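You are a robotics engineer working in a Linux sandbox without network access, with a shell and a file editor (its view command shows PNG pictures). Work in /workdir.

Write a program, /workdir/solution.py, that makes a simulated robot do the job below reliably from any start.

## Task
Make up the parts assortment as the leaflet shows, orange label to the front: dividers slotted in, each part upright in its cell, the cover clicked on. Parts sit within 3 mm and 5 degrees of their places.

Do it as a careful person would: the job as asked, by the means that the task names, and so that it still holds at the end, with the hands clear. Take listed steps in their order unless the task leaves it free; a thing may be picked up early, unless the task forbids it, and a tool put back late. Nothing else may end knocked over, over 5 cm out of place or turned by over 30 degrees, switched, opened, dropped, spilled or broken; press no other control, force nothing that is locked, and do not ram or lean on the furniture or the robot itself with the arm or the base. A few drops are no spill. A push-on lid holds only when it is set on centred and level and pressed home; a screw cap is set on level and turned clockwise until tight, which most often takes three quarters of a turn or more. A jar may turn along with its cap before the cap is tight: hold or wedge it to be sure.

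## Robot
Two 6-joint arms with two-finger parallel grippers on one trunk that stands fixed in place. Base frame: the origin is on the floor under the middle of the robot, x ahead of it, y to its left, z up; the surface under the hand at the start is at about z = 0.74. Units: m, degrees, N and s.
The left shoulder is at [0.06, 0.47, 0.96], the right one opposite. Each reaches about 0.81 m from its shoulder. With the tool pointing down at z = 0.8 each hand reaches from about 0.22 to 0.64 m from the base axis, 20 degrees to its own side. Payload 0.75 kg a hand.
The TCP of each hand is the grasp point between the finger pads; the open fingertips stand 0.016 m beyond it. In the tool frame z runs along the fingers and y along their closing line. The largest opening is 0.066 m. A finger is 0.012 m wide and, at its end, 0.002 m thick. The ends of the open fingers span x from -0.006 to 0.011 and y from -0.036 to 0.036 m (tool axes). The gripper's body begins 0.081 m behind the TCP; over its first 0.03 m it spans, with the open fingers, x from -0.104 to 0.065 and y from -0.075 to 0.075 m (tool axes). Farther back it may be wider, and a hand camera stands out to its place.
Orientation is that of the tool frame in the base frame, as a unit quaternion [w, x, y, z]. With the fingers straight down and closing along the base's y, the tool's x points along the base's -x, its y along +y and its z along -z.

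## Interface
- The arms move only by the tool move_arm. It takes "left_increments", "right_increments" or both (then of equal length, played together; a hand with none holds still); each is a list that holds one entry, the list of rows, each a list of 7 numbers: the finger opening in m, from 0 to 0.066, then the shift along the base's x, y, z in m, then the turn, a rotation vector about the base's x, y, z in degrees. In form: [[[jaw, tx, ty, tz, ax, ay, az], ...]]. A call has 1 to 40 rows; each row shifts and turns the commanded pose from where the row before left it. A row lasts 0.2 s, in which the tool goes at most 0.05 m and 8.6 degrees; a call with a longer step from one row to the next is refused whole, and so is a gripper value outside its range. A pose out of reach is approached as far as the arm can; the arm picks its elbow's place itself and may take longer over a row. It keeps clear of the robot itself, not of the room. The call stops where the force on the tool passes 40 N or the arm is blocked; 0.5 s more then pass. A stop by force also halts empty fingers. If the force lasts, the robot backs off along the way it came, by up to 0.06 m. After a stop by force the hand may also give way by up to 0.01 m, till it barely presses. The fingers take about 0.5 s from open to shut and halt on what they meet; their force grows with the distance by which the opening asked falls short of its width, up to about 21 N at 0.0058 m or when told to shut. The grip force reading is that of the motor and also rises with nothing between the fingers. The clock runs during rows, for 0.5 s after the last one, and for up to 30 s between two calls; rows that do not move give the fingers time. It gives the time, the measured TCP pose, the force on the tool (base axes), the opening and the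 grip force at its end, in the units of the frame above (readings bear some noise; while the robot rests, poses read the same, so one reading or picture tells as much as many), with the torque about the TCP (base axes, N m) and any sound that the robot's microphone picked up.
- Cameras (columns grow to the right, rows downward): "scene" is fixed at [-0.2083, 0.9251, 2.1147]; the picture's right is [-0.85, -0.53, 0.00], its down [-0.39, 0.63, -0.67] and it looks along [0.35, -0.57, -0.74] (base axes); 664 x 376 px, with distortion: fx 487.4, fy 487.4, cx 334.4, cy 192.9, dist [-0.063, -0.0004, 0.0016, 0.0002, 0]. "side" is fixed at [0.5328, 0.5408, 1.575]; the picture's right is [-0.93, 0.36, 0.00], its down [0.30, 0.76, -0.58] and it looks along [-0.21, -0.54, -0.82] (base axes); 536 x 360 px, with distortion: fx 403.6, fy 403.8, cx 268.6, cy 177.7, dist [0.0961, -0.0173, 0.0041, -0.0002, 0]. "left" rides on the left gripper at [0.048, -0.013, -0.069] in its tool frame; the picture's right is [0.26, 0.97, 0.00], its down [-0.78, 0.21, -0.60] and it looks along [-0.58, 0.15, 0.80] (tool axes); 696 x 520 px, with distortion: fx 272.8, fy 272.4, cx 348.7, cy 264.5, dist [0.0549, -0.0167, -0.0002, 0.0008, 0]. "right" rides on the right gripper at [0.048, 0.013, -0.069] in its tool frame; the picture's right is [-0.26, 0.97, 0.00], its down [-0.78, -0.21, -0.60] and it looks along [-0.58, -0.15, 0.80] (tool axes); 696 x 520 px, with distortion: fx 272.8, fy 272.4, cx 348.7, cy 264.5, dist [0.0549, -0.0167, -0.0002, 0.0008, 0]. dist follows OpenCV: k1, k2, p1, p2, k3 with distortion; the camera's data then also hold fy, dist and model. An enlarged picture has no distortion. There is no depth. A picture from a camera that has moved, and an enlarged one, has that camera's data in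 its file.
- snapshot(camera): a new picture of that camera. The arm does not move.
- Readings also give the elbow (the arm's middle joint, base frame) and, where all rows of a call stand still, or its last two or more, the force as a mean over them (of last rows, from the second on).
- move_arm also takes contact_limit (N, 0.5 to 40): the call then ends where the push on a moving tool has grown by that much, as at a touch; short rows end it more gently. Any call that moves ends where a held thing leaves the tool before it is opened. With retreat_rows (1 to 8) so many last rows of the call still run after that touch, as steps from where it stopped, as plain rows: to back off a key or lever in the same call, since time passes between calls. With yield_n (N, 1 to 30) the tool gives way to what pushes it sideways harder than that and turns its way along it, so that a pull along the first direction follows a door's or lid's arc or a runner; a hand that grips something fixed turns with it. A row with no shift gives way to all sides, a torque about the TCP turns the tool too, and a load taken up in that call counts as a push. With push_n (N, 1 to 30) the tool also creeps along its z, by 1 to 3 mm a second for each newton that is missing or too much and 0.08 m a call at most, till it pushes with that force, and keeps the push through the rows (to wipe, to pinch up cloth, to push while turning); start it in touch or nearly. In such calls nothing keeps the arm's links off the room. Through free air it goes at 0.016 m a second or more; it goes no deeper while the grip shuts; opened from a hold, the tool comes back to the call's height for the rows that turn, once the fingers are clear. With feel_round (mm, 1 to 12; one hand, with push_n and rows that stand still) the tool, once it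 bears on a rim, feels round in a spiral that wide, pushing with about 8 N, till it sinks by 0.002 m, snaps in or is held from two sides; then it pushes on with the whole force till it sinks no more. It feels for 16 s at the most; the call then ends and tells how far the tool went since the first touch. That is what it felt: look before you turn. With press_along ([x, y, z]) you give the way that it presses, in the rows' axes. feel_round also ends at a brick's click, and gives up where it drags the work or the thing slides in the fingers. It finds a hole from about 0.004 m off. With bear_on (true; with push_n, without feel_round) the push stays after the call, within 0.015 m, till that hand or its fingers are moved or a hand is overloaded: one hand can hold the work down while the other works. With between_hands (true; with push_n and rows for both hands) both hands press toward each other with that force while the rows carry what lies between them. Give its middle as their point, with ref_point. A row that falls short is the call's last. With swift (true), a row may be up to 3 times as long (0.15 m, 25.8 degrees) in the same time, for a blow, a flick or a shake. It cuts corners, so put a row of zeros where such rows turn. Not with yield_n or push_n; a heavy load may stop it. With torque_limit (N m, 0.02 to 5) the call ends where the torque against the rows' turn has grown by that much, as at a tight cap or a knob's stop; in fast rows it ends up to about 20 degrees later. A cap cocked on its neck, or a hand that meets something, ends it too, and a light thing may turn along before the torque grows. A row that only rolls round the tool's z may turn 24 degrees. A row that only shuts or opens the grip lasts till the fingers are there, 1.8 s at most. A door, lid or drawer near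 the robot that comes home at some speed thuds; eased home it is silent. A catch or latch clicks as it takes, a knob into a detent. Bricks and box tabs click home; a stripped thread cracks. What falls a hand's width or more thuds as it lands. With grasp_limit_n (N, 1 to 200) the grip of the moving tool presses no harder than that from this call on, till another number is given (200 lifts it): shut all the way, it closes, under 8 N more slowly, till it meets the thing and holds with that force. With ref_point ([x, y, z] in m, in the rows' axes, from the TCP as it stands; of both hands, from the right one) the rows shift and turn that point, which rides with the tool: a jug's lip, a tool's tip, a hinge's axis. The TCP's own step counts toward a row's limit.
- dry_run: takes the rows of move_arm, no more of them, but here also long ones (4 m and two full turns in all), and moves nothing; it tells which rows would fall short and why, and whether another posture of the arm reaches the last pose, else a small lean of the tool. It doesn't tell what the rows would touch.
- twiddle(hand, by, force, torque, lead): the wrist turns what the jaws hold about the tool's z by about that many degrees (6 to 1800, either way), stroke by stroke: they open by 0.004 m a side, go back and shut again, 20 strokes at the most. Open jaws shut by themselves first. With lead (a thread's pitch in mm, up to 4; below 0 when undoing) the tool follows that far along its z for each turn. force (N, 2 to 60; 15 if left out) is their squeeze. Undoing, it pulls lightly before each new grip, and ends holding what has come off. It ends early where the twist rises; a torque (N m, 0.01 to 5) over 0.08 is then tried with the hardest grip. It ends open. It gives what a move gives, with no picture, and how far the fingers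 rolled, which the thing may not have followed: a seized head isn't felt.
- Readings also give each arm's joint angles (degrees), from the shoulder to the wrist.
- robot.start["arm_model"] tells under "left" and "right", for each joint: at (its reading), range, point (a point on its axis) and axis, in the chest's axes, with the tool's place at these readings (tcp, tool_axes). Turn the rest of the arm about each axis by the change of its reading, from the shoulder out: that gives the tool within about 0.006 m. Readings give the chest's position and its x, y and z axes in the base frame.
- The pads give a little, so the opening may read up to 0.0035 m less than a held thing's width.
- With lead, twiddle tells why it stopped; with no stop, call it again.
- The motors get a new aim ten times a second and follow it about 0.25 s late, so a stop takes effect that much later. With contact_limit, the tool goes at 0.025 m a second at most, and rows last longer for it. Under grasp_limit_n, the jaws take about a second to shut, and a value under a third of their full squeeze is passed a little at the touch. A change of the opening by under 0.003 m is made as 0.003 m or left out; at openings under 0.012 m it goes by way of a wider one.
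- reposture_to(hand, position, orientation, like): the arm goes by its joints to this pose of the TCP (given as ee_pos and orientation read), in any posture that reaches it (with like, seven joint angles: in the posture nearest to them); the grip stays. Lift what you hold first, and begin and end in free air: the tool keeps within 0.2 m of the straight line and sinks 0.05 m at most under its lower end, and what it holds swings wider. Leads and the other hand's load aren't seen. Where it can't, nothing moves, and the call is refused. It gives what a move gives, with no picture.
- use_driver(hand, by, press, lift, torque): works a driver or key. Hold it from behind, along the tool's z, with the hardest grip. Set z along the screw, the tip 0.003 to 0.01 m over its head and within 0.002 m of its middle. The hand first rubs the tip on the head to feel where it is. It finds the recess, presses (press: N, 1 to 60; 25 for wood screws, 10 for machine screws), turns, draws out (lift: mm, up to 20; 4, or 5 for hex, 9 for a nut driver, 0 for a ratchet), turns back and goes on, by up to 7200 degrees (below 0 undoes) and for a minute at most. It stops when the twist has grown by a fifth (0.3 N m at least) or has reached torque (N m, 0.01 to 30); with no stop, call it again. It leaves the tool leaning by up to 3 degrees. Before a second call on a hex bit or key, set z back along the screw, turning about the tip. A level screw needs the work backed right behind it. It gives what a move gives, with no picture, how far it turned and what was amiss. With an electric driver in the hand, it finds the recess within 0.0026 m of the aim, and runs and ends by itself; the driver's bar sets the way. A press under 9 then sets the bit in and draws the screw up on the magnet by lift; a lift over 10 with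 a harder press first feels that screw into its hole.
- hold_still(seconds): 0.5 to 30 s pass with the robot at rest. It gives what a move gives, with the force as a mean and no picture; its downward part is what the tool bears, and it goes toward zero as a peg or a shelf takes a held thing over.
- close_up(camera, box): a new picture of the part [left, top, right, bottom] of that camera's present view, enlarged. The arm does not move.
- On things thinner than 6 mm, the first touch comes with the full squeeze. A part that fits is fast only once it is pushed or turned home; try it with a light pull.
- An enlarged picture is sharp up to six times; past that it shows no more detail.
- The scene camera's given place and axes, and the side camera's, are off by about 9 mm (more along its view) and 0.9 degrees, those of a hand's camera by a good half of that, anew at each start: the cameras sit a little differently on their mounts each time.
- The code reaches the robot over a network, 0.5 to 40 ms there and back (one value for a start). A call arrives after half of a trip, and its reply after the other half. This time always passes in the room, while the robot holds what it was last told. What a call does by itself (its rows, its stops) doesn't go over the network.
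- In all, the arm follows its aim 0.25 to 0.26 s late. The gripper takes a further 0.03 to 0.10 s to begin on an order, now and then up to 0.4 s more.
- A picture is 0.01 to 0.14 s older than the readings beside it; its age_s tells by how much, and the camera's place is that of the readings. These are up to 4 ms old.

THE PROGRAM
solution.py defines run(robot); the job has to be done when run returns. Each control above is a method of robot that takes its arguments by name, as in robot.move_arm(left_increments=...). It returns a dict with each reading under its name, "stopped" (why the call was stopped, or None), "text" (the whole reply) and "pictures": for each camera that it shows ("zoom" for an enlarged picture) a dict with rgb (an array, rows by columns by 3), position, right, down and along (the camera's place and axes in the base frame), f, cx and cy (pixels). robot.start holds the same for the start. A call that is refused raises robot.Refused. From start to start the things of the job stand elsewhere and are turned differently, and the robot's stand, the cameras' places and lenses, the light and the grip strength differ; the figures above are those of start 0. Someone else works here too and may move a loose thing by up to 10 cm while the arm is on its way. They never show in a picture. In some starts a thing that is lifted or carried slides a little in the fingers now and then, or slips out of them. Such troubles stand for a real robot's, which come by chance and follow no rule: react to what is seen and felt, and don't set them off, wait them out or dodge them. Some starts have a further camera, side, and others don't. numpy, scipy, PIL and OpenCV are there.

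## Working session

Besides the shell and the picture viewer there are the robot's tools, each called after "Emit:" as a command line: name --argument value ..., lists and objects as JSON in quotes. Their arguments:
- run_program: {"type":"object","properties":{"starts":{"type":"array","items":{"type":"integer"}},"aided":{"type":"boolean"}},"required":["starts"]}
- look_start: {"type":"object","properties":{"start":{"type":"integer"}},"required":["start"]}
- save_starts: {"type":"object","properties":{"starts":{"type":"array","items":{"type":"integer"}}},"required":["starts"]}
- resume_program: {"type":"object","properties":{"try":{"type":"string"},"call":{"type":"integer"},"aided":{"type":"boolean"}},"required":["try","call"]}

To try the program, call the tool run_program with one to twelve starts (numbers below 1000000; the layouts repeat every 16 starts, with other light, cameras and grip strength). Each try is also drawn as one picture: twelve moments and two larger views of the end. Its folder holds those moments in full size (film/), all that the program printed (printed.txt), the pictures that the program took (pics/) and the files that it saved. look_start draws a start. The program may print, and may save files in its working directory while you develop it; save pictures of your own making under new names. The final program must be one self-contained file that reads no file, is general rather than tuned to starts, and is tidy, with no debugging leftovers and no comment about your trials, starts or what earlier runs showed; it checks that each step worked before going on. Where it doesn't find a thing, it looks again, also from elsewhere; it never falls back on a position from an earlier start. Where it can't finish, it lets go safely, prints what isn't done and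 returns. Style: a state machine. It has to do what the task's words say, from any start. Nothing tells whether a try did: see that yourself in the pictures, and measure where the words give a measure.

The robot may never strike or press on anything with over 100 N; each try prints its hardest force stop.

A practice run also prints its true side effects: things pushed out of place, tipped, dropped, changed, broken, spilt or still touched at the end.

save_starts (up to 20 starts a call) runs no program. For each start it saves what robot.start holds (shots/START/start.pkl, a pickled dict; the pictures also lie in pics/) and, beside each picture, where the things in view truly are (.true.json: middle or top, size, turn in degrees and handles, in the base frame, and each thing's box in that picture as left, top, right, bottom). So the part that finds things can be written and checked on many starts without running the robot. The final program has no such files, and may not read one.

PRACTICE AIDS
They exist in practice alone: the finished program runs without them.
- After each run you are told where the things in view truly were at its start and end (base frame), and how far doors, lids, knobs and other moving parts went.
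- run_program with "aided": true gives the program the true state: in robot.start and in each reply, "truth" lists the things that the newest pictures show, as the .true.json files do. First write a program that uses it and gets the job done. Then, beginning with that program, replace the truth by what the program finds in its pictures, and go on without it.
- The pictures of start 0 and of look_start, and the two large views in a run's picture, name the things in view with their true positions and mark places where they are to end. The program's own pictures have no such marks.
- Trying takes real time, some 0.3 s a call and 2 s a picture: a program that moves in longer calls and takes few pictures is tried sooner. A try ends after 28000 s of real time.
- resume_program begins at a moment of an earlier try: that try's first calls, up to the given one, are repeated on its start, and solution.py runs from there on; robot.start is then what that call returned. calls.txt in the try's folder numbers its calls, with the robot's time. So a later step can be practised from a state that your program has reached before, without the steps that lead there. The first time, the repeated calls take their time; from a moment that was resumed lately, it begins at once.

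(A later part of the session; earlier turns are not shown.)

```bash
cd /workdir; cat src/30_vision.py src/35_search.py src/70_eyes.py
```

```text
# --------------------------------------------------------------------------------------------- vision

def opponent(rgb):
    """Log brightness and two log colour ratios: differences of these ignore exposure and colour cast."""
    mix = np.float32([[0.25, 0.25, 0.25], [0.7, 0, -0.7], [-0.5, 1, -0.5]])
    return np.log(np.asarray(rgb, np.float32) + 20) @ mix.T


def trace(bodies, eye, rays):
    """Depth, expected colour and body number (-1: the table) along rays from the eye."""
    depth = np.where(rays[:, 2] < -1e-3, (TABLE_Z - eye[2]) / np.minimum(rays[:, 2], -1e-3), 9.0)
    colour, owner = np.tile(np.float64(TABLE_BLUE), (len(rays), 1)), np.full(len(rays), -1)
    for number, (shape, T) in enumerate(bodies):
        reach, face = shape.cast(apply(inverse(T), eye), rays @ T[:3, :3])
        hit = reach < np.where(owner < 0, np.inf, depth)
        light = 0.5 + 0.5 * np.clip(shape.normals[face[hit]] @ T[2, :3], 0, 1)
        depth[hit], owner[hit] = reach[hit], number
        colour[hit] = shape.colours[shape.solid[face[hit]]] * light[:, None]
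    return depth, colour, owner


class View:
    """A picture without distortion and the pose of its camera (x right, y down, z along)."""

    def __init__(self, picture, camera=None):
        self.focal = np.array([picture["f"], picture.get("fy", picture["f"])], float)
        self.centre = np.array([picture["cx"], picture["cy"]], float)
        self.rgb, self.border = np.ascontiguousarray(picture["rgb"]), 4
        if picture.get("dist") is not None:
            K = np.array([[self.focal[0], 0, self.centre[0]], [0, self.focal[1], self.centre[1]], [0, 0, 1]])
            maps = cv2.initUndistortRectifyMap(K, np.array(picture["dist"], float), None, K, self.rgb.shape[1::-1], cv2.CV_32FC1)
            self.rgb = cv2.remap(self.rgb, *maps, cv2.INTER_LINEAR, borderMode=cv2.BORDER_REPLICATE)
            self.border = 16
        axes = np.array([picture["right"], picture["down"], picture["along"]], float).T
        self.camera = pose(picture["position"], Rotation.from_matrix(axes).as_matrix()) if camera is None else camera
        self.size = np.array(self.rgb.shape[1::-1])
        self.tones = opponent(cv2.GaussianBlur(self.rgb.astype(np.float32), (0, 0), 0.8))

    def tints(self):
        """The tones as they would be if the table had its usual colour."""
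        tones = self.tones[::4, ::4].reshape(-1, 3)
        table = tones[(tones[:, 1] < -0.12) & (tones[:, 0] > 3)]
        return self.tones - (np.median(table, axis=0) - opponent(TABLE_BLUE) if len(table) > 200 else 0)

    def hidden(self):
        """A mask of what the fingers hide."""
        mask, (shape, tool) = np.zeros(self.size[::-1], np.uint8), self.fingers
        for corners in apply(tool, shape.points).reshape(-1, 8, 3):
            cv2.fillConvexPoly(mask, cv2.convexHull(np.clip(self.pixels(corners), -3e4, 3e4).astype(np.int32)), 255)
        return cv2.dilate(mask, np.ones((7, 7)))

    @property
    def eye(self):
        return self.camera[:3, 3]

    def pixels(self, points):
        local = apply(inverse(self.camera), points)
        return local[..., :2] / np.maximum(local[..., 2:], 1e-4) * self.focal + self.centre

    def rays(self, pixels):
        flat = (np.asarray(pixels, float) - self.centre) / self.focal
        return unit(np.concatenate([flat, np.ones_like(flat[..., :1])], axis=-1) @ self.camera[:3, :3].T)

    def on_plane(self, pixels, z):
        rays = self.rays(pixels)
        return self.eye + rays * (z - self.eye[2]) / np.minimum(rays[..., 2:], -1e-3)

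    def shows(self, pixels):
        return np.all((pixels >= self.border) & (pixels < self.size - self.border), axis=-1)

    def sample(self, pixels, image=None):
        """Interpolated values at an array (rows, columns, 2) of pixels."""
        image = self.tones if image is None else image
        return cv2.remap(image, pixels.astype(np.float32), None, cv2.INTER_LINEAR, borderMode=cv2.BORDER_REPLICATE)


class Outline:
    """The edges of a shape that a view should show, with the colour step expected across each."""

    def __init__(self, view, shape, T, others, count):
        eye = apply(inverse(T), view.eye)
        scale = view.focal[0] / np.linalg.norm(eye - shape.middle)
        local, along, crease = shape.edge_points(eye, 5 / scale)
        points = apply(T, local)
        pixels = view.pixels(points)
        index = np.flatnonzero(view.shows(pixels))
        index = index[np.linspace(0, len(index) - 1, min(len(index), 3 * count)).astype(int)]
        points, pixels = points[index], pixels[index]
        tangent = unit(view.pixels(points + 1e-4 * along[index] @ T[:3, :3].T) - pixels)
        normal = tangent[:, ::-1] * (1, -1)
        rays = view.rays(np.concatenate([pixels + 0.7 * normal, pixels - 0.7 * normal]))
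        depth, colour, owner = (a.reshape(2, len(index), *a.shape[1:])
                                for a in trace([(shape, T)] + others, view.eye, rays))
        step = opponent(colour[0]) - opponent(colour[1])
        reach = np.linalg.norm(points - view.eye, axis=1)
        front = np.where(depth[0] < depth[1], owner[0], owner[1])
        slack = np.where(crease[index], 0.0006, 0.006) + 3 / scale
        keep = (np.abs(depth - reach).min(axis=0) < slack) & (depth.min(axis=0) > reach - slack) & (front <= 0)
        keep &= np.linalg.norm(step, axis=1) > 0.12
        step[:, 0] -= np.clip(0.85 * step[:, 0], -0.35, 0.35)  # shadows make small steps in brightness unsure
        self.view, self.T, self.two_way = view, T, shape.shiny & (owner[:, keep] == 0).all(axis=0)
        self.points, self.pixels, self.normal, self.step = points[keep], pixels[keep], normal[keep], unit(step[keep])

    def jacobian(self):
        """Pixels that each point moves across its edge for a unit twist of the shape."""
        axes = self.view.camera[:3, :3]
        local = (self.points - self.view.eye) @ axes
        gain = self.normal * self.view.focal / local[:, 2:]
        push = np.c_[gain, -np.sum(gain * local[:, :2], axis=1) / local[:, 2]] @ axes.T
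        return np.c_[push, np.cross(self.points - self.T[:3, 3], push)]

    def candidates(self, reach):
        """Offsets and strengths of the best matching edges within reach pixels of each point."""
        offsets = np.arange(-reach - 2, reach + 3)
        line = self.pixels[:, None] + offsets[:, None] * self.normal[:, None]
        aside = 1.5 * (self.normal[:, ::-1] * (1, -1))[:, None]
        profile = sum(self.view.sample(line + k * aside) for k in (-1, 0, 1)) / 3
        slope = (profile[:, 2:] - profile[:, :-2]) / 2
        match = np.einsum("ijk,ik->ij", slope, self.step)
        match[self.two_way] = np.abs(match[self.two_way])
        left, middle, right = match[:, :-2], match[:, 1:-1], match[:, 2:]
        likeness = middle / (np.linalg.norm(slope[:, 1:-1], axis=2) + 1e-6)
        strength = np.tanh((middle / 0.03) ** 2) * np.clip(2 * likeness, 0, 1) * (middle > left) * (middle >= right)
        place = offsets[2:-2] + np.clip(0.5 * (left - right) / np.minimum(left - 2 * middle + right, -1e-9), -1, 1)
        best = np.argsort(-strength * (1 + 0.2 * np.tanh(middle / 0.1)), axis=1)[:, :2 + reach // 12]
        return np.take_along_axis(place, best, 1), np.take_along_axis(strength, best, 1)

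    def best_shifts(self, reach, most):
        """The shifts in the picture, within reach pixels, at which the outline as a whole matches best."""
        stride = max(2.0, reach / 22)
        smooth = cv2.GaussianBlur(self.view.tones, (0, 0), 0.8 * stride)
        slopes = np.dstack([np.gradient(smooth, axis=1), np.gradient(smooth, axis=0)]) * stride
        steps = np.arange(-reach, reach + 1e-6, stride)
        shifts = np.stack(np.meshgrid(steps, steps), axis=-1)
        few = slice(None, None, max(1, len(self.pixels) // 150))
        where = np.rint(self.pixels[few, None] + shifts.reshape(-1, 2)).astype(int)
        inside = self.view.shows(where)
        where *= inside[..., None]
        wanted = (self.normal[few, :, None] * self.step[few, None]).reshape(-1, 6).astype(np.float32)
        match = np.einsum("ijk,ik->ij", slopes[where[..., 1], where[..., 0]], wanted)
        score = (np.tanh(match / 0.08) * inside).mean(axis=0).reshape(shifts.shape[:2])
        peaks = score == ndimage.maximum_filter(score, 5)
        order = np.argsort(-score[peaks])[:most]
        return shifts[peaks][order][score[peaks][order] >= 0.6 * score.max()]


class Fit:
    """The pose of a shape that best explains the edges in views taken from one place.

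    The guess may be wrong by a twist of covariance `spread`. `score` is the share of the expected edges
    that were found, `weight` the inverse covariance of the measured pose.
    """

    def __init__(self, views, shape, guess, spread, others=(), enough=0.85):
        self.views, self.shape, self.guess, self.others = views, shape, guess, list(others)
        self.root = np.linalg.cholesky(spread + 1e-10 * np.eye(6))
        self.random = np.random.default_rng(0)
        self.T, self.score, self.weight, self.points = guess, 0.0, np.zeros((6, 6)), 0
        starts = self.starts(spread)
        for start, reach in starts + [(None, 22), (None, 14)] * bool(starts):
            T, score, weight, points = self.refine(self.T if start is None else start, reach)
            if score > self.score:
                self.T, self.score, self.weight, self.points = T, score, weight, points
            if score > enough:
                break

    def starts(self, spread):
        """Poses to refine, with how many pixels their edges may be off: the guess, shifted to its best matches."""
        outline = Outline(self.views[0], self.shape, self.guess, self.others, 200)
        if len(outline.points) < 15:
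            return []
        view, middle, J = outline.view, outline.points.mean(axis=0), outline.jacobian()
        motion = np.c_[np.eye(3), -np.cross(np.eye(3), middle - self.guess[:3, 3])]
        gain = (view.pixels(middle + 1e-4 * np.eye(3)) - view.pixels(middle)).T / 1e-4 @ motion
        scatter = gain @ spread @ gain.T
        far = min(2.5 * np.sqrt(np.linalg.eigvalsh(scatter)[-1]), 0.45 * view.size[1])
        follow = spread @ gain.T @ np.linalg.inv(scatter + np.eye(2))
        rest = spread if far < 12 else spread - follow @ gain @ spread
        reach = int(np.clip(3.5 * np.sqrt(np.sum(J @ rest * J) / len(J)), 10, 48))
        if far < 12:
            return [(self.guess, reach)]
        starts = []
        for shift in outline.best_shifts(far, 3):
            T = self.guess
            for _ in range(3):
                seen = view.pixels(apply(T @ inverse(self.guess), middle)) - view.pixels(middle)
                T = moved(T, follow @ (shift - seen))
            starts.append((T, reach))
        return starts

    def refine(self, T, reach):
        for stage in [r for r in (reach, reach * 2 // 3, reach // 3) if r > 7] + [7, 4]:
            outlines = [Outline(view, self.shape, T, self.others, 200 if stage > 7 else 500) for view in self.views]
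            outlines = [outline for outline in outlines if len(outline.points)]
            if sum(len(outline.points) for outline in outlines) < 15:
                return T, 0.0, None, 0
            jacobian = np.concatenate([outline.jacobian() for outline in outlines])
            place, strength = map(np.concatenate, zip(*(outline.candidates(stage) for outline in outlines)))
            twist, found = self.align(T, jacobian, place, strength, stage)
            T = moved(T, twist)
        return T, found.mean(), min(1.0, 60 / len(found)) * (jacobian.T * found) @ jacobian, len(found)

    def align(self, T, jacobian, place, strength, reach):
        """The twist that puts most points on a candidate edge, annealed from many random beginnings."""
        J, tries = jacobian @ self.root, 1 if reach <= 4 else 2 * reach
        so_far = np.linalg.solve(self.root, twist_between(self.guess, T))
        scatter = np.linalg.inv(J.T @ J / len(J) / (0.25 * reach) ** 2 + np.eye(6))
        u = self.random.standard_normal((tries, 6)) @ np.linalg.cholesky(scatter).T
        u[0] = 0
        finest = max(0.8, reach / 20)
        products = (J[:, :, None] * J[:, None]).reshape(-1, 36)
        for width in np.geomspace(0.3 * reach, finest, 8):
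            miss = (place - (u @ J.T)[..., None]).astype(np.float32)
            pull = strength * np.exp(-0.5 * (miss / np.float32(width)) ** 2)
            pull *= strength.max(axis=1)[:, None] / (pull.sum(axis=2, keepdims=True) + 0.1)
            trust = min(1.0, 60 / len(J)) / max(width / 2, 1.0) ** 2
            normal = trust * (pull.sum(axis=2) @ products).reshape(-1, 6, 6) + np.eye(6)
            u = u + np.linalg.solve(normal, (trust * (pull * miss).sum(axis=2) @ J - u - so_far)[..., None])[..., 0]
        found = (strength * np.exp(-0.5 * ((place - (u @ J.T)[..., None]) / (2 * finest)) ** 2)).max(axis=2)
        best = np.argmax(found.mean(axis=1) - 0.004 * np.sum((u + so_far) ** 2, axis=1))
        return self.root @ u[best], found[best]


def likeness(seen, wanted):
    """How well tones match, from 0 to 1. Hue counts most, as shadow and glare change brightness and saturation."""
    miss, vivid = seen - wanted, np.linalg.norm(wanted[..., 1:], axis=-1)
    paler = np.sum(miss[..., 1:] * unit(wanted[..., 1:]), axis=-1) ** 2
    hue = np.sum(miss[..., 1:] ** 2, axis=-1) - paler
    return np.exp(-0.5 * (miss[..., 0] ** 2 / 0.4 ** 2 + paler / (0.15 + 0.4 * vivid) ** 2 + hue / (0.15 + 0.05 * vivid) ** 2))


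def blueness(tones):
    """How much tones look like the table's, in light or in shadow."""
    return np.clip(-tones[..., 1] / 0.15 - 0.3, 0, 1) * np.clip(2 - np.abs(tones[..., 2]) / 0.15, 0, 1)


def colour_match(view, shape, T, others=(), judge=likeness):
    """The share of the shape's visible surface that has the expected colour, and the share that is visible."""
    corners = np.clip(view.pixels(apply(T, shape.points)), -view.size / 2, 1.5 * view.size)
    pixels = np.stack(np.meshgrid(*np.linspace(corners.min(axis=0), corners.max(axis=0), 40).T), axis=-1)
    rays = view.rays(pixels.reshape(-1, 2))
    whole = np.isfinite(shape.cast(apply(inverse(T), view.eye), rays @ T[:3, :3])[0])
    _, colour, owner = trace([(shape, T), *others], view.eye, rays)
    seen = (owner == 0) & view.shows(pixels).ravel()
    if not seen.any():
        return 0.0, 0.0
    match = judge(view.sample(pixels, view.tints).reshape(-1, 3)[seen], opponent(colour[seen]))
    return match.mean(), seen.sum() / max(whole.sum(), 1)


def suggestions(view, shape, attitudes, area, most=3):
    """Where in the area (x0, x1, y0, y1) the shape's colours are seen with the table round them.

    The attitudes are the poses to try. Returns pairs of a score and a pose, the best first.
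    """
    step = 0.003 if shape.radius < 0.06 else 0.005
    xy = np.stack(np.meshgrid(np.arange(*area[:2], step), np.arange(*area[2:], step), indexing="ij"), axis=-1)

    @functools.cache
    def matches(height, colour):
        """A map, seen from above, of how well the picture matches a colour at this height."""
        pixels = view.pixels(np.dstack([xy, np.full(xy.shape[:2], height)]))
        tones, shown = view.sample(pixels, view.tints), view.shows(pixels) & (view.sample(pixels, view.hidden) == 0)
        return np.where(shown, likeness(tones, opponent(colour)) if colour else blueness(tones), 0.25).astype(np.float32)

    def mean_over(mask, height, colour=None):
        return cv2.filter2D(matches(height, colour), -1, np.float32(mask / mask.sum()), borderType=cv2.BORDER_CONSTANT)

    found = []
    for attitude in attitudes:
        points, colours = shape.from_above(attitude[:3, :3], step, margin=0.014)
        on = np.isfinite(points[..., 2])
        height, gap = round(attitude[2, 3] + np.median(points[on, 2]), 3), ndimage.distance_transform_edt(~on) * step
        patches = [(on & (colours == colour).all(axis=2), tuple(colour)) for colour in np.unique(colours[on], axis=0)]
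        logs = [np.log(0.05 + mean_over(mask, height, colour)) for mask, colour in patches]
        score = np.exp(np.average(logs, axis=0, weights=[mask.sum() for mask, _ in patches]))
        score *= 0.3 + 0.7 * mean_over((gap > 0.004) & (gap < 0.013), height)
        peaks = np.argwhere((score == ndimage.maximum_filter(score, 9)) & (score > 0.25))
        middle = apply(attitude, shape.middle)[:2]
        found += [(score[i, j], shifted(attitude, np.r_[xy[i, j] - middle, 0])) for i, j in peaks]
    best = []
    for score, T in sorted(found, key=lambda pair: -pair[0]):
        if len(best) < most and all(np.linalg.norm(apply(T, shape.middle) - apply(B, shape.middle)) > 0.03 for _, B in best):
            best.append((score, T))
    return best


# ----------------------------------------------------------------------------------------------- eyes

WORK_AREA = (0.18, 0.82, -0.54, 0.58)
LOOKOUTS = [(0.29, 0.10, 1.0, -25), (0.28, 0.36, 1.0, -15), (0.5, 0.22, 0.98, -15), (0.42, 0.08, 0.94, -50),
            (0.52, 0.42, 0.95, -15), (0.36, 0.24, 0.93, 10), (0.33, 0.42, 0.92, -60)]
HOME = LOOKOUTS[1]


def lookout(hand, spot):
    """The tool pose for one of the lookouts, which are written for the left hand."""
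    x, y, z, yaw = spot
    side = np.sign(hand.chain.shoulder[1])
    return pose((x, side * y, z), tool_axes(side * yaw, 0))


class Eyes:
    """Finds and measures things with the hand cameras, and keeps the bench up to date."""

    def __init__(self, bench):
        self.bench = bench

    def vantage(self, hand, target, away, yaw=None, above=15, least_pitch=0):
        """A pose from which the hand sees the target, looking towards yaw or else outward; None if out of reach."""
        yaw = np.degrees(np.arctan2(*(target - hand.chain.shoulder)[1::-1])) if yaw is None else yaw
        poses = (hand.facing(target, away, yaw, pitch, above) for pitch in range(least_pitch, 50, 3))
        return next((T for T in poses if hand.margin(T) > 8 and T[2, 3] > TABLE_Z + 0.1), None)

    def fit(self, view, thing, guess, doubt, but=None, more=()):
        shape, members = self.bench.assembly(thing, but=but)
        others = self.bench.others(*members)
        fit = Fit([view, *more], shape, guess, doubt, others)
        fit.colour, fit.visible = colour_match(view, shape, fit.T, others)
        fit.good = fit.score > 0.68 or fit.score > {"divider": 0.45, "part": 0.5}.get(thing.kind, 0.55) and fit.colour > 0.22
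        return fit

    def close_view(self, hand, thing, T, margin=0.012):
        return hand.picture(apply(T, block(*np.ravel([thing.shape.low - margin, thing.shape.high + margin], order="F"))))

    def measure(self, hand, thing, slide=0.004, spin=2.0, but=None):
        """Measures a thing again near its known place. Returns whether it is there."""
        if thing.kind in ("case", "stand"):
            view = hand.picture()
        else:
            view = self.close_view(hand, thing, thing.T)
        doubt = spread(0.0008, 0.6, slide, spin) if thing.base else spread(0.002, 0.4, slide, spin)
        guess = thing.T if thing.base or tilt_of(thing.T) > 3 else standing(*thing.T[:2, 3], yaw_of(thing.T))
        fit = self.fit(view, thing, guess, doubt * (1, 1, 1, 1, 1, 1 if thing.period else 1e-3), but)
        if fit.good:
            self.bench.relocate(thing, fit.T)
        return fit.good

    def look_at(self, hand, thing, **doubts):
        """Measures a thing and what it rests on, and looks round for it if it has been moved."""
        for target, options in [(thing.base, dict(but=thing))] * bool(thing.base) + [(thing, doubts)]:
            if not self.measure(hand, target, **options):
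                target.found = False
                return False
        return True

    def side_view(self, helper):
        """The other hand's picture of the case, with its camera placed so that the case is where it is known to be."""
        case = self.bench.case
        view = self.close_view(helper, case, lifted(case.T, 0.015), margin=0.02)
        fit = self.fit(view, case, case.T, spread(0.003, 0.5))
        view.camera = case.T @ inverse(fit.T) @ view.camera
        return [view] if fit.good else []

    def measure_load(self, hand, side_views=()):
        """Measures how the thing lies in the fingers. Returns whether it is seen there."""
        thing, tool = hand.load, hand.tool
        views = [*side_views, self.close_view(hand, thing, tool @ hand.hold)]

        def fit_round(turned, slip, swing):
            guess, lever = tool @ pose(PAD, turn(1, turned)) @ pose(-PAD) @ hand.hold, np.eye(6)
            lever[:3, 3:] = np.cross(np.eye(3), guess[:3, 3] - apply(tool, PAD)).T
            doubt = spread_in(tool, (slip, 0.0004, slip), (0.6, swing, swing if thing.kind == "part" else 0.6))
            return self.fit(views[0], thing, guess, lever @ doubt @ lever.T, more=views[1:])

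        def evidence(fit):
            return (fit.score - 0.3) * fit.points

        fit = fit_round(0, 0.0015, 1.5)
        for turned in (0, 25, -25, 50, -50):
            if not turned or not fit.good:
                slipped = fit_round(turned, 0.006, 10)
                fit = slipped if slipped.good and evidence(slipped) > 1.1 * evidence(fit) else fit
        fit.good |= fit.score > 0.35 and near(0.002, 0.002)(twist_between(tool @ hand.hold, fit.T))
        if fit.good:
            thing.T, hand.hold = fit.T, inverse(tool) @ fit.T
        return fit.good

    def scan(self, hand, things):
        """Looks for things from where the hand is."""
        view, hints = hand.picture(), []
        for thing in things:
            shape = self.bench.assembly(thing, ("divider", "part"))[0]
            attitudes = [standing(0, 0, yaw) for yaw in range(0, thing.period or 1, 30 if thing.kind == "part" else 15)]
            hints += [(score + (thing.kind in ("case", "stand")), thing, T)
                      for score, T in suggestions(view, shape, attitudes, WORK_AREA, most=4) if score > 0.32]
        for _, thing, T in sorted(hints, key=lambda hint: -hint[0]):
            middle = apply(T, thing.shape.middle)
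            taken = any(other.body.clearance(apply(inverse(other.T), [np.r_[middle[:2], other.middle[2]]]))[0] < 0.008
                        or np.linalg.norm(other.middle - middle) < 0.8 * other.body.radius
                        for other in self.bench.known(*self.bench.resting_on(thing)))
            if not thing.found and not taken:
                self.confirm(hand, thing, T)

    def confirm(self, hand, thing, hint):
        """Takes a close look at a place where the thing's colours were seen."""
        view = self.close_view(hand, thing, hint, margin=0.025)
        yaws = {"part": range(0, thing.period or 1, 30), "case": (0, 90)}.get(thing.kind, (0,))
        doubt = spread(0.002, 0.4, 0.005 if thing.kind == "part" else 0.008, 10 if thing.kind == "part" else 6)
        fit = max((self.fit(view, thing, hint @ standing(0, 0, yaw, 0), doubt) for yaw in yaws), key=lambda fit: fit.score)
        least = {"part": (0.55, 0.38), "cover": (0.55, 0.52)}.get(thing.kind, (0.62, 0.38))
        if fit.visible > 0.55 and fit.score > least[0] and fit.score * fit.colour > least[1]:
            turns = fit.T @ thing.turns if thing.kind == "case" else [fit.T]
            self.bench.relocate(thing, min(turns, key=lambda T: abs(wrap(yaw_of(T) - yaw_of(thing.T)))))

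    def note_table_edge(self, view):
        """Notes the nearest x at which the table is seen."""
        x = np.arange(0.12, 0.5, 0.004)
        pixels = view.pixels(np.stack(np.meshgrid(x, np.arange(-0.2, 0.2, 0.01), TABLE_Z), axis=-1)[:, :, 0])
        blue = blueness(view.sample(pixels, view.tints)) * view.shows(pixels) * (view.sample(pixels, view.hidden) == 0)
        edge = x[np.argmax(np.r_[blue.mean(axis=0)[:-1] > 0.4, True])]
        self.bench.edge = min(edge, self.bench.edge or edge)

    def label_shows(self, hand, case):
        """Whether the label is seen where it would be with the case at this pose; None if that is hidden."""
        view = hand.picture(apply(case, LABEL.points))
        others = self.bench.others()
        T = case @ pose((0, -0.0005, 0))
        match, visible = colour_match(view, LABEL, T, others, lambda tones, _: np.clip(tones[:, 1] / 0.2 - 0.5, 0, 1))
        return None if visible < 0.4 or 0.15 < match < 0.35 else match > 0.25
```

```bash
cd /workdir; cat src/80_job.py; cat hook.py
```

```text
# ------------------------------------------------------------------------------------------------ job

class Job:
    """The state machine. Each state is a method that returns the next one, or None at the end."""

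    def __init__(self, robot):
        self.hands = [Hand(robot, side) for side in ("left", "right")]
        self.bench = Bench(self.hands)
        self.eyes, self.case = Eyes(self.bench), self.bench.case
        self.calibration = Calibration(self.hands)
        self.plan, self.path, self.trouble, self.inspected = None, None, None, False

    def run(self):
        state = self.find_case
        for _ in range(400):
            try:
                state = state()
            except self.hands[0].robot.Refused as refusal:
                state = self.fail(f"the robot refused a call: {refusal}") if state != self.give_up else None
            if state is None:
                return
        self.fail("it took too many steps")()

    def fail(self, trouble):
        self.trouble = trouble
        return self.give_up

    # moving about

    def go(self, hand, goal, opening=OPEN):
        """Takes a hand to a pose, with the other hand at home. Returns why it was stopped, or None."""
        other = self.other(hand)
        home = lookout(other, HOME)
        away = np.linalg.norm(other.tool[:3, 3] - home[:3, 3]) > 0.03
        return away and self.travel(other, home) or self.travel(hand, goal, opening)

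    def travel(self, hand, goal, opening=OPEN):
        """Moves a hand over all that is in the way."""
        hand.jaw = 0.0 if hand.load else min(opening, OPEN)
        start, points = hand.tool, gripper_shape(OPEN).points
        points = np.r_[points, apply(hand.hold, hand.load.body.points)] if hand.load else points
        hang = -min((points @ T[2, :3]).min() for T in (start, goal))
        top = self.bench.height_between(start, goal, 0.07 + (hand.load.body.radius if hand.load else 0.02), hand.load)
        unknown = not all(thing.found for thing in self.bench.things)
        return hand.travel(goal, max(top, TABLE_Z + 0.075 * unknown) + hang + 0.014)

    def other(self, hand):
        return self.hands[hand is self.hands[0]]

    @staticmethod
    def hover(tool, points, over):
        """The pose above `tool` at which these points, given in its frame, are clear of the height `over`."""
        return lifted(tool, max(over + 0.014 - apply(tool, points)[:, 2].min(), 0.01))

    # getting to know the table

    def find_case(self):
        for spot, hand in itertools.product(LOOKOUTS, self.hands[::-1]):
            self.go(hand, lookout(hand, spot))
            view = hand.picture()
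            for _, hint in suggestions(view, CASE, [standing(0, 0, yaw) for yaw in range(0, 180, 15)], WORK_AREA, most=2):
                tries = [Calibration(self.hands) for _ in range(2)]
                for calibration, yaw in zip(tries, (0, 90)):
                    calibration.new_place(hint @ standing(0, 0, yaw, 0))
                sightings = [calibration.measure(hand, [view], 0) for calibration in tries]
                best = np.argmax([sighting["score"] for sighting in sightings])
                if sightings[best]["score"] > 0.72:
                    self.calibration = tries[best]
                    self.calibration.sightings.append(sightings[best])
                    self.calibration.solve()
                    return self.calibrate
        return self.fail("the case was not found")

    def calibrate(self):
        """Each hand looks at its own fingers, and at the case from several sides."""
        calibration = self.calibration
        for hand in self.hands[::-1]:
            fingers = hand.picture(apply(hand.tool, [(0, 0.05, 0.016), (0, -0.05, 0.016)]))
            calibration.add(hand, [fingers], None, 0.4)
            seen = 0
            for away, aside in ((0.3, 0), (0.25, -50), (0.18, -25), (0.17, 0), (0.2, 25), (0.27, 50), (0.33, -25), (0.33, 25)):
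                middle = apply(calibration.places[0], CASE.middle)
                yaw = np.degrees(np.arctan2(*(middle - hand.chain.shoulder)[1::-1])) + aside
                vantage = self.eyes.vantage(hand, middle, away, yaw)
                if seen < 6 and vantage is not None and not self.go(hand, vantage):
                    seen += calibration.add(hand, [hand.picture()], 0, 0.6)
            if seen < 3:
                return self.fail(f"the {hand.side} camera could not be calibrated on the case")
        calibration.revise()
        self.bench.relocate(self.case, calibration.places[0])
        return self.survey

    def survey(self):
        for spot, hand in [(spot, hand) for hand in self.hands for spot in LOOKOUTS[:1]]:
            self.go(hand, lookout(hand, spot))
            self.eyes.note_table_edge(hand.picture())
            self.eyes.scan(hand, self.missing())
        return self.search if self.search() == self.give_up else self.read_label

    def missing(self):
        return [thing for thing in self.bench.things if not thing.found and not (thing.base and not thing.base.found)]

    def search(self):
        """Looks for what is missing, first round its last place and then from all lookouts."""
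        visits = []
        for thing in self.missing():
            hands = sorted(self.hands, key=lambda hand: (bool(hand.load), distance(hand.tool, thing.T)))
            poses = ((hand, self.eyes.vantage(hand, thing.middle, 0.27)) for hand in hands if thing.T[0, 3] > 0)
            visits += [(hand, T) for hand, T in poses if T is not None][:1]
        for spots in (LOOKOUTS[1:3], LOOKOUTS[3:] + LOOKOUTS[:1]):
            visits += [(hand, lookout(hand, spot)) for hand in self.hands for spot in spots]
        for hand, T in visits:
            if self.missing():
                self.go(hand, T)
                self.eyes.scan(hand, self.missing())
        if self.missing():
            return self.fail("not found: " + ", ".join(thing.name for thing in self.missing()))
        return self.choose

    def read_label(self):
        """Tells the case's front from its back."""
        sides = sorted(self.case.T @ self.case.turns, key=lambda T: -T[0, 1])
        for aside, side, hand in itertools.product((0, 30, -30, 55, -55), sides, self.hands[::-1]):
            vantage = self.eyes.vantage(hand, apply(side, LABEL.middle), 0.24, yaw_of(side) + 90 + aside, least_pitch=15)
            if vantage is not None and not self.go(hand, vantage) and self.eyes.measure(hand, self.case):
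                side = min(self.case.T @ self.case.turns, key=lambda T: abs(wrap(yaw_of(T) - yaw_of(side))))
                shows = self.eyes.label_shows(hand, side)
                if shows is not None:
                    self.case.T = side if shows else side @ self.case.turns[1]
                    return self.choose
        return self.fail("the label was not found")

    # deciding

    def choose(self):
        bench = self.bench
        todo = [thing for thing in bench.steps if not thing.seated]
        if self.missing():
            return self.search
        if not todo:
            return self.finish
        if todo[0].tries > 7:
            return self.fail(f"the {todo[0].name} would not go into its place")
        if todo[0] is bench.cover and not self.inspected and not any(hand.load for hand in self.hands):
            return self.inspect
        askew = abs(wrap(yaw_of(self.case.T) - FRONT)) > 7
        if askew or bench.strain(self.case.T, todo).max() > (3.5 if todo == bench.steps else 5):
            path, in_way = bench.route(todo)
            if path and (askew or distance(path[-1], self.case.T) > 0.012):
                if in_way:
                    self.plan = bench.plan_aside(in_way[0], path, path[-1] @ in_way[0].seat)
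                    return self.pick if self.plan else self.fail(f"the {in_way[0].name} is in the case's way")
                self.plan, self.path = bench.stroke(path)
                return self.drag if self.plan else self.fail("the case can't be gripped")
        thing = todo[0]
        holder = next((hand for hand in self.hands if hand.load is thing), None)
        goal = self.case.T @ thing.seat
        if holder:
            self.plan = bench.plan_held(holder, goal) or bench.plan_down(holder)
            return self.carry if self.plan else self.fail(f"the {thing.name} can't be brought to its place")
        self.plan = bench.plan(thing, goal)
        if thing.kind != "divider" and (not self.plan or self.plan.cost > 5):
            aside = bench.plan_aside(thing, [], goal)
            self.plan = aside if aside and (not self.plan or aside.cost + 1.5 < self.plan.cost) else self.plan
        return self.pick if self.plan else self.fail(f"the {thing.name} can't be reached")

    # handling

    def grasp(self):
        """Closes the fingers on the planned thing. Returns the state to go on with if that fails."""
        _, hand, thing, index, _ = self.plan
        grip, width, planned = thing.grips[index], thing.widths[index], thing.T
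        cloud = self.bench.cloud(thing)
        play = next((play for play in (0.02, 0.015) if self.bench.gap(planned @ grip, width + play, cloud) > 0.004), 0.01)
        if self.go(hand, self.hover(planned @ grip, gripper_shape(OPEN).points, self.bench.top(thing) + 0.004), width + play):
            return self.choose
        if not self.eyes.look_at(hand, thing) or distance(thing.T, planned) > 0.012:
            return self.choose
        tool = thing.T @ grip
        stopped = hand.line(lifted(tool, hand.tool[2, 3] - tool[2, 3] - 0.008), tool)
        if not stopped and self.eyes.measure(hand, thing, slide=0.0015, spin=1):
            hand.settle(thing.T @ grip, near(0.0015, 0.0015), tries=4)
            hand.set_jaw(0, rows=3)
            if max(width - 0.008, 0.0008) < hand.width < width + 0.004:
                return None
        self.let_go(hand, width + 0.012)
        return self.choose

    def let_go(self, hand, opening):
        """Opens the fingers and rises clear of the thing."""
        hand.relax()
        hand.set_jaw(opening, rows=3)
        hand.load = None
        hand.line(lifted(hand.tool, 0.045))

    def drag(self):
        """Slides the case along the planned path, holding it by a wall."""
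        hand, case = self.plan.hand, self.case
        case.tries += 1
        if case.tries > 12:
            return self.fail("the case would not go to its place")
        failed = self.grasp()
        if failed:
            return failed
        hold = inverse(case.T) @ hand.tool
        height = case.T[2, 3] - TABLE_Z + 0.002
        hand.line(*(lifted(T @ hold, height) for T in self.path[1:]), step=0.012)
        reached = hand.tool @ inverse(hold)
        self.bench.relocate(case, standing(*reached[:2, 3], yaw_of(reached)))
        self.let_go(hand, 0.014)
        vantage = self.eyes.vantage(hand, case.middle, 0.22)
        if vantage is not None:
            self.go(hand, vantage)
        self.eyes.look_at(hand, case, slide=0.008, spin=5)
        return self.choose

    def pick(self):
        _, hand, thing, index, goal = self.plan
        thing.tries += 1
        failed = self.grasp()
        if failed:
            return failed
        hand.load, hand.hold, thing.base = thing, inverse(hand.tool) @ thing.T, None
        hand.hold[1, 3] -= apply(hand.hold, apply(thing.grips[index], PAD))[1]
        stopped = not hand.settle(lifted(hand.tool, 0.035), near(0.01, 0.004), tries=3)
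        if not self.holds(hand):
            return self.lost
        self.plan = self.bench.plan_held(hand, goal)
        return self.carry if self.plan and not stopped else self.choose

    def holds(self, hand):
        """Whether the thing is still in the fingers; notes how it lies there."""
        if hand.width > 0.0008 and hand.load.kind != "divider":
            self.eyes.measure_load(hand)
        return hand.width > 0.0008

    def lost(self):
        """The thing is no longer in the fingers."""
        hand, thing = self.plan.hand, self.plan.thing
        self.let_go(hand, OPEN)
        thing.found = False
        return self.search

    def carry(self):
        _, hand, thing, _, goal = self.plan
        into_case = distance(goal, self.case.T @ thing.seat) < 0.02
        over = self.bench.height_between(goal, goal, thing.body.radius, thing)
        self.go(hand, self.hover(goal @ inverse(hand.hold), apply(hand.hold, thing.body.points), over))
        if not self.holds(hand):
            return self.lost
        if into_case:
            planned = self.case.T
            if not self.eyes.look_at(hand, self.case) or distance(self.case.T, planned) > 0.012:
                return self.choose
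            self.plan = self.plan._replace(goal=self.bench.seat(thing, goal))
            return self.lower if thing.kind == "part" else self.insert
        tool = goal @ inverse(hand.hold)
        hand.line(lifted(tool, 0.006))
        hand.line(lifted(tool, -0.002), free=False)
        self.let_go(hand, hand.width + 0.014)
        thing.T = goal
        self.eyes.look_at(hand, thing)
        return self.choose

    def take_aim(self):
        """Measures the case and the thing in the hand from close by. Returns the tool pose that seats it, or None."""
        _, hand, thing, _, goal = self.plan
        if not self.eyes.measure(hand, self.case, slide=0.002, spin=1):
            return None
        if thing.kind == "part":
            self.eyes.measure_load(hand)
        elif not self.eyes.measure_load(hand, self.eyes.side_view(self.other(hand))):
            return None
        self.plan = self.plan._replace(goal=self.bench.seat(thing, goal))
        return self.plan.goal @ inverse(hand.hold)

    def lower(self):
        """Sets a part down in the middle of its cell."""
        _, hand, thing, _, goal = self.plan
        planned = goal @ inverse(hand.hold)
        hand.settle(lifted(planned, hand.tool[2, 3] - planned[2, 3] - 0.004), near(0.002, 0.01), tries=3)
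        tool = None if hand.line(lifted(planned, 0.004)) else self.take_aim()
        if tool is None or distance(tool, planned) > 0.006:
            return self.withdraw
        hand.settle(lifted(tool, 0.0003), near(0.0009, 0.0013), tries=8)
        return self.release

    def insert(self):
        """Lowers a divider into its slots, or the cover over the case's wall, while the other hand watches."""
        _, hand, thing, _, goal = self.plan
        helper, depth = self.other(hand), RIM - thing.seat[2, 3]
        watch = self.eyes.vantage(helper, self.case.middle, 0.41, -55 * np.sign(helper.chain.shoulder[1]), above=-22)
        if watch is not None:
            self.travel(helper, watch)
        tool = goal @ inverse(hand.hold)
        offset = 0.0005 * unit((hand.chain.shoulder - tool[:3, 3]) * (1, 1, 0))  # a blocked arm gives way outward
        for across in (0, 0, 0.0008, -0.0008, 0.0004, -0.0004):
            hand.line(lifted(tool, depth + 0.008))
            tool = self.take_aim()
            if tool is None:
                break
            aim = shifted(tool, offset + across * goal[:3, 1])
            hand.settle(lifted(aim, depth + 0.0035), near(0.0012, 0.003, lever=0.08), tries=8)
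            hand.wiggle(lifted(aim, depth - 0.008), 0.45, rows=14)
            tool = self.take_aim()
            if tool is None:
                break
            if self.stands_over(thing) < depth - 0.003:
                hand.line(lifted(tool, -0.004), free=False)
                if thing.kind == "cover":
                    hand.send([hand.command] * 8, push_n=22, press_along=[0, 0, -1])
                if hand.tool[2, 3] < tool[2, 3] + 0.002:
                    return self.release
            downhill = (thing.T[:3, 2] - self.case.T[:3, 2]) * (1, 1, 0)
            offset += 0.0007 * unit(downhill) * (np.linalg.norm(downhill) > 0.025) * (1 if thing.kind == "divider" else -1)
        return self.withdraw

    def stands_over(self, thing):
        """How far the highest end of a thing is above its planned place."""
        return np.max(apply(thing.T, thing.body.points)[:, 2] - apply(self.plan.goal, thing.body.points)[:, 2])

    def withdraw(self):
        hand = self.plan.hand
        self.plan.thing.tries += 1
        hand.line(lifted(hand.tool, 0.05))
        return self.choose if self.holds(hand) else self.lost

    def release(self):
        _, hand, thing, _, goal = self.plan
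        self.let_go(hand, hand.width + (0.009 if thing.kind == "part" else 0.012))
        thing.T, thing.base, thing.viewpoint = goal, self.case, (hand, inverse(goal) @ hand.tool)
        self.check(hand, thing, 0.002)
        return self.choose

    def check(self, hand, thing, tolerance):
        """Measures a thing in the case and notes whether it sits in its place."""
        thing.seated = False
        if self.eyes.look_at(hand, thing, slide=0.0015, spin=1.5):
            seat = self.bench.seat(thing, thing.T)
            turned = abs(wrap(yaw_of(seat) - yaw_of(thing.T))) if thing.period else 0
            thing.seated = near(tolerance, 0.0025)(twist_between(seat, thing.T)) and max(turned, tilt_of(inverse(seat) @ thing.T)) < 3.2
            if thing.seated and thing.kind == "divider":
                thing.T = seat
        return thing.seated

    def inspect(self):
        """Goes over all parts once more before the cover closes them in."""
        for thing in self.bench.steps:
            if thing.kind == "part" and thing.found and self.case.found:
                hand, viewpoint = thing.viewpoint
                self.go(hand, lifted(thing.T @ viewpoint, 0.01))
                self.check(hand, thing, 0.0023)
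        self.inspected = all(thing.seated for thing in self.bench.steps[:-1])
        return self.choose

    # ending

    def finish(self):
        self.go(self.hands[0], lookout(self.hands[0], HOME))
        print("The assortment is made up.")

    def give_up(self):
        for hand in self.hands:
            if hand.load:
                self.let_go(hand, OPEN)
        self.go(self.hands[0], lookout(self.hands[0], HOME))
        print(f"Stopped because {self.trouble}.")
        print("Not done:", ", ".join(thing.name for thing in self.bench.steps if not thing.seated))


def run(robot):
    Job(robot).run()
"""dev wrapper: logging round main.py"""
import sys; sys.path.insert(0,'/workdir')
import os
import main as M, numpy as np, pickle, cv2, time, traceback, functools, re
np.set_printoptions(precision=2,suppress=True,linewidth=200)
_log=open('log.txt','a'); os.makedirs('dbg',exist_ok=True)
S=dict(n=0,truth={},job=None,t0=time.time(),fit=0)
def L(*a): print(*a,file=_log,flush=True)
K=np.array([1e3,1e3,1e3,57.3,57.3,57.3])
def things(r): t=r.get('truth') or []; return t if isinstance(t,list) else t['things']
class Spy:
    def __init__(s,robot): s._r=robot
    def __getattr__(s,k):
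        f=getattr(s._r,k)
        if k in('start','Refused'): return f
        def call(**kw):
            r=f(**kw); S['n']+=1; S['last']=r
            if k in('move_arm',):
                side='left' if 'left_increments' in kw else 'right'; F=np.array(r[side+'_contact_force'])
                snd=[l for l in r['text'].split('\n') if re.search('sound|click|thud|heard|microphone',l)]
                if r['stopped'] or snd or 'out of reach' in r['text']: L('   !!',S['n'],r['stopped'],snd,'OOR' if 'out of reach' in r['text'] else '',F)
            return r
        return call
def ps(T): return '(%.1f %.1f %.1f y%.1f t%.1f)'%(*(T[:3,3]*1e3-(0,0,740)),M.yaw_of(T),M.tilt_of(T))
def overlay(view,shape,T,others):
    o=M.Outline(view,shape,T,list(others),800); im=view.rgb[:,:,::-1].copy()
    if len(o.points):
        pl,st=o.candidates(4); ok=(st*np.exp(-.5*(pl/1.5)**2)).max(1)
        for p,k in zip(o.pixels,ok): cv2.circle(im,(int(round(p[0]*16)),int(round(p[1]*16))),14,((0,255,0) if k>0.5 else (0,0,255)),-1,cv2.LINE_AA,4)
    return im
def install(verbose=True):
    fit0=M.Eyes.fit
    def fit(self,view,thing,guess,doubt,*a,**k):
        f=fit0(self,view,thing,guess,doubt,*a,**k); S['fit']+=1; who=sys._getframe(1).f_code.co_name.replace('fit_round','load')
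        if who in('<genexpr>','confirm') and not f.good and (thing.kind!='cover' or f.score<0.4): return f
        L('   fit',S['n'],who,thing.name,'e%.2f c%.2f v%.2f n%d'%(f.score,f.colour,f.visible,f.points),'OK' if f.good else 'BAD',ps(f.T),'d',M.twist_between(guess,f.T)*K)
        name='dbg/%03d_%s'%(S['n'],thing.name.split()[0]); S['lastfit']=f
        cv2.imwrite(name+'.jpg',np.hstack([overlay(v,f.shape,f.T,f.others) for v in f.views]))
        if not f.good or os.path.exists('/workdir/SAVEALL'):
            pickle.dump(dict(rgb=view.rgb,f=view.focal[0],fy=view.focal[1],cx=view.centre[0],cy=view.centre[1],position=view.camera[:3,3],right=view.camera[:3,0],down=view.camera[:3,1],along=view.camera[:3,2],tool=view.fingers[1],width=2*(np.abs(view.fingers[0].points[:,1]).min()-0.0002),guess=guess,doubt=doubt,T=f.T,name=thing.name,who=who,world=[(t.name,t.T,t.found,t.base and t.base.name) for t in self.bench.things]),open(name+'.pkl','wb'))
        return f
    M.Eyes.fit=fit
    st0=M.Hand.settle
    def settle(self,goal,good,*a,**k):
        ms=[]
        def g(m): ms.append(m); return good(m)
        r=st0(self,goal,g,*a,**k); L('   settle',S['n'],r,' '.join('[%.1f %.1f %.1f|%.1f]'%tuple((m*K)[[0,1,2,5]]) for m in ms)); return r
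    M.Hand.settle=settle
    ln0=M.Hand.line
    def line(self,*goals,**k):
        r=ln0(self,*goals,**k)
        if k.get('free') is False or r: L('   line',S['n'],r,'miss',M.twist_between(self.tool,goals[-1])*K,'F',self.read('contact_force'),'w',self.width)
        return r
    M.Hand.line=line
    sj0=M.Hand.set_jaw
    def set_jaw(self,o,*a,**k):
        T=self.tool; r=sj0(self,o,*a,**k); L('   jaw',S['n'],'%.1f -> %.1f'%(o*1e3,self.width*1e3),'moved',(M.twist_between(T,self.tool)*K)[:3]); return r
    M.Hand.set_jaw=set_jaw
    so0=M.Job.stands_over
    def stands_over(self,th):
        r=so0(self,th); L('   over %.1f'%(r*1e3),'miss',M.twist_between(self.plan.goal,th.T)*K); return r
    M.Job.stands_over=stands_over
    def wrapstate(name):
        f=getattr(M.Job,name)
        @functools.wraps(f)
        def g(self,*a,**k):
            p=self.plan; S['job']=self
            if name in('pick','drag'): L(name.upper(),S['n'],'t%d'%(time.time()-S['t0']),p.thing.name,p.hand.side,'pitch %.0f'%(180-M.tilt_of(p.thing.T@p.thing.grips[p.grip])),'cost %.1f'%p.cost,ps(p.thing.T),'->',ps(p.goal))
            elif name not in('check','choose'): L(' '+name,S['n'],'t%d'%(time.time()-S['t0']))
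            r=f(self,*a,**k)
            if name=='check': L('  CHECK',a[1].name,a[1].seated,(M.twist_between(self.bench.seat(a[1],a[1].T),a[1].T)*K).round(1))
            if name=='calibrate':
                for h in self.hands: L('  cal',h.side,np.degrees(h.errors[:6]),h.errors[6:9]*1e3,h.errors[9:]*K,[round(float(s['score']),2) for s in self.calibration.sightings if s['hand'] is h])
            if name=='read_label': L('  case',ps(self.case.T),'edge',self.bench.edge)
            return r
        setattr(M.Job,name,g)
    for n in [n for n in vars(M.Job) if not n.startswith('_') and n not in('run','go','travel','other','stands_over','hover','missing','holds','let_go','fail','grasp','take_aim')]: wrapstate(n)
CELL={'silver':(-55,51),'red':(0,51),'yellow':(55,51),'green':(-55,0),'copper':(0,0),'pink':(55,0),'gold':(-55,-51),'cream':(0,-51),'fluted':(55,-51),'clear':(0,0)}
def verdict(robot):
    ts={}
    for cam in ('scene','left','right'):
        r=robot.snapshot(camera=cam); tt=things(r)
        if len(tt)>len(ts): ts=tt
    if not ts: return
    c=[t for t in ts if 'case' in t['name']][0]; C=M.standing(*c['centre'][:2],c['yaw']); out=['case %s %s'%(c['centre'],c['yaw'])]; worst=0
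    for t in ts:
        k=t['name'].split()[0]; p=M.apply(M.inverse(C),t['centre'])[:2]*1e3
        if k in('grey','divider'): continue
        w=CELL.get(k) or ((0,25.5*np.sign(p[1])) if k=='long' else (27.5*np.sign(p[0]),0)); e=np.linalg.norm(p-w)
        yaw=M.wrap(t['yaw']-c['yaw']-(90 if k=='short' else 0),180) if k in('silver','pink','yellow','gold','clear','long','short') else 0
        z=t['foot_top_z'][0]*1e3-740-(14 if k=='clear' else 4); bad=e>2.9 or abs(yaw)>4 or t['tilt']>3 or abs(z)>1.5; worst+=bad
        out.append('%s%s:%.1f/%d/%.0f/t%d'%('BAD ' if bad else '',k,e,yaw,z,t['tilt']))
    L('VERDICT','FAIL' if worst or len(ts)<16 or abs(M.wrap(c['yaw']+90))>10 else 'PASS',len(ts),*out)
def run(robot,entry=None):
    install()
    try: (entry or M.run)(Spy(robot))
    except Exception: L(traceback.format_exc()); print('CRASH')
    L('END',S['n'],'calls',S['fit'],'fits %.0fs real %.0fs cpu'%(time.time()-S['t0'],time.process_time()),S['job'] and S['job'].trouble)
    verdict(robot)
```

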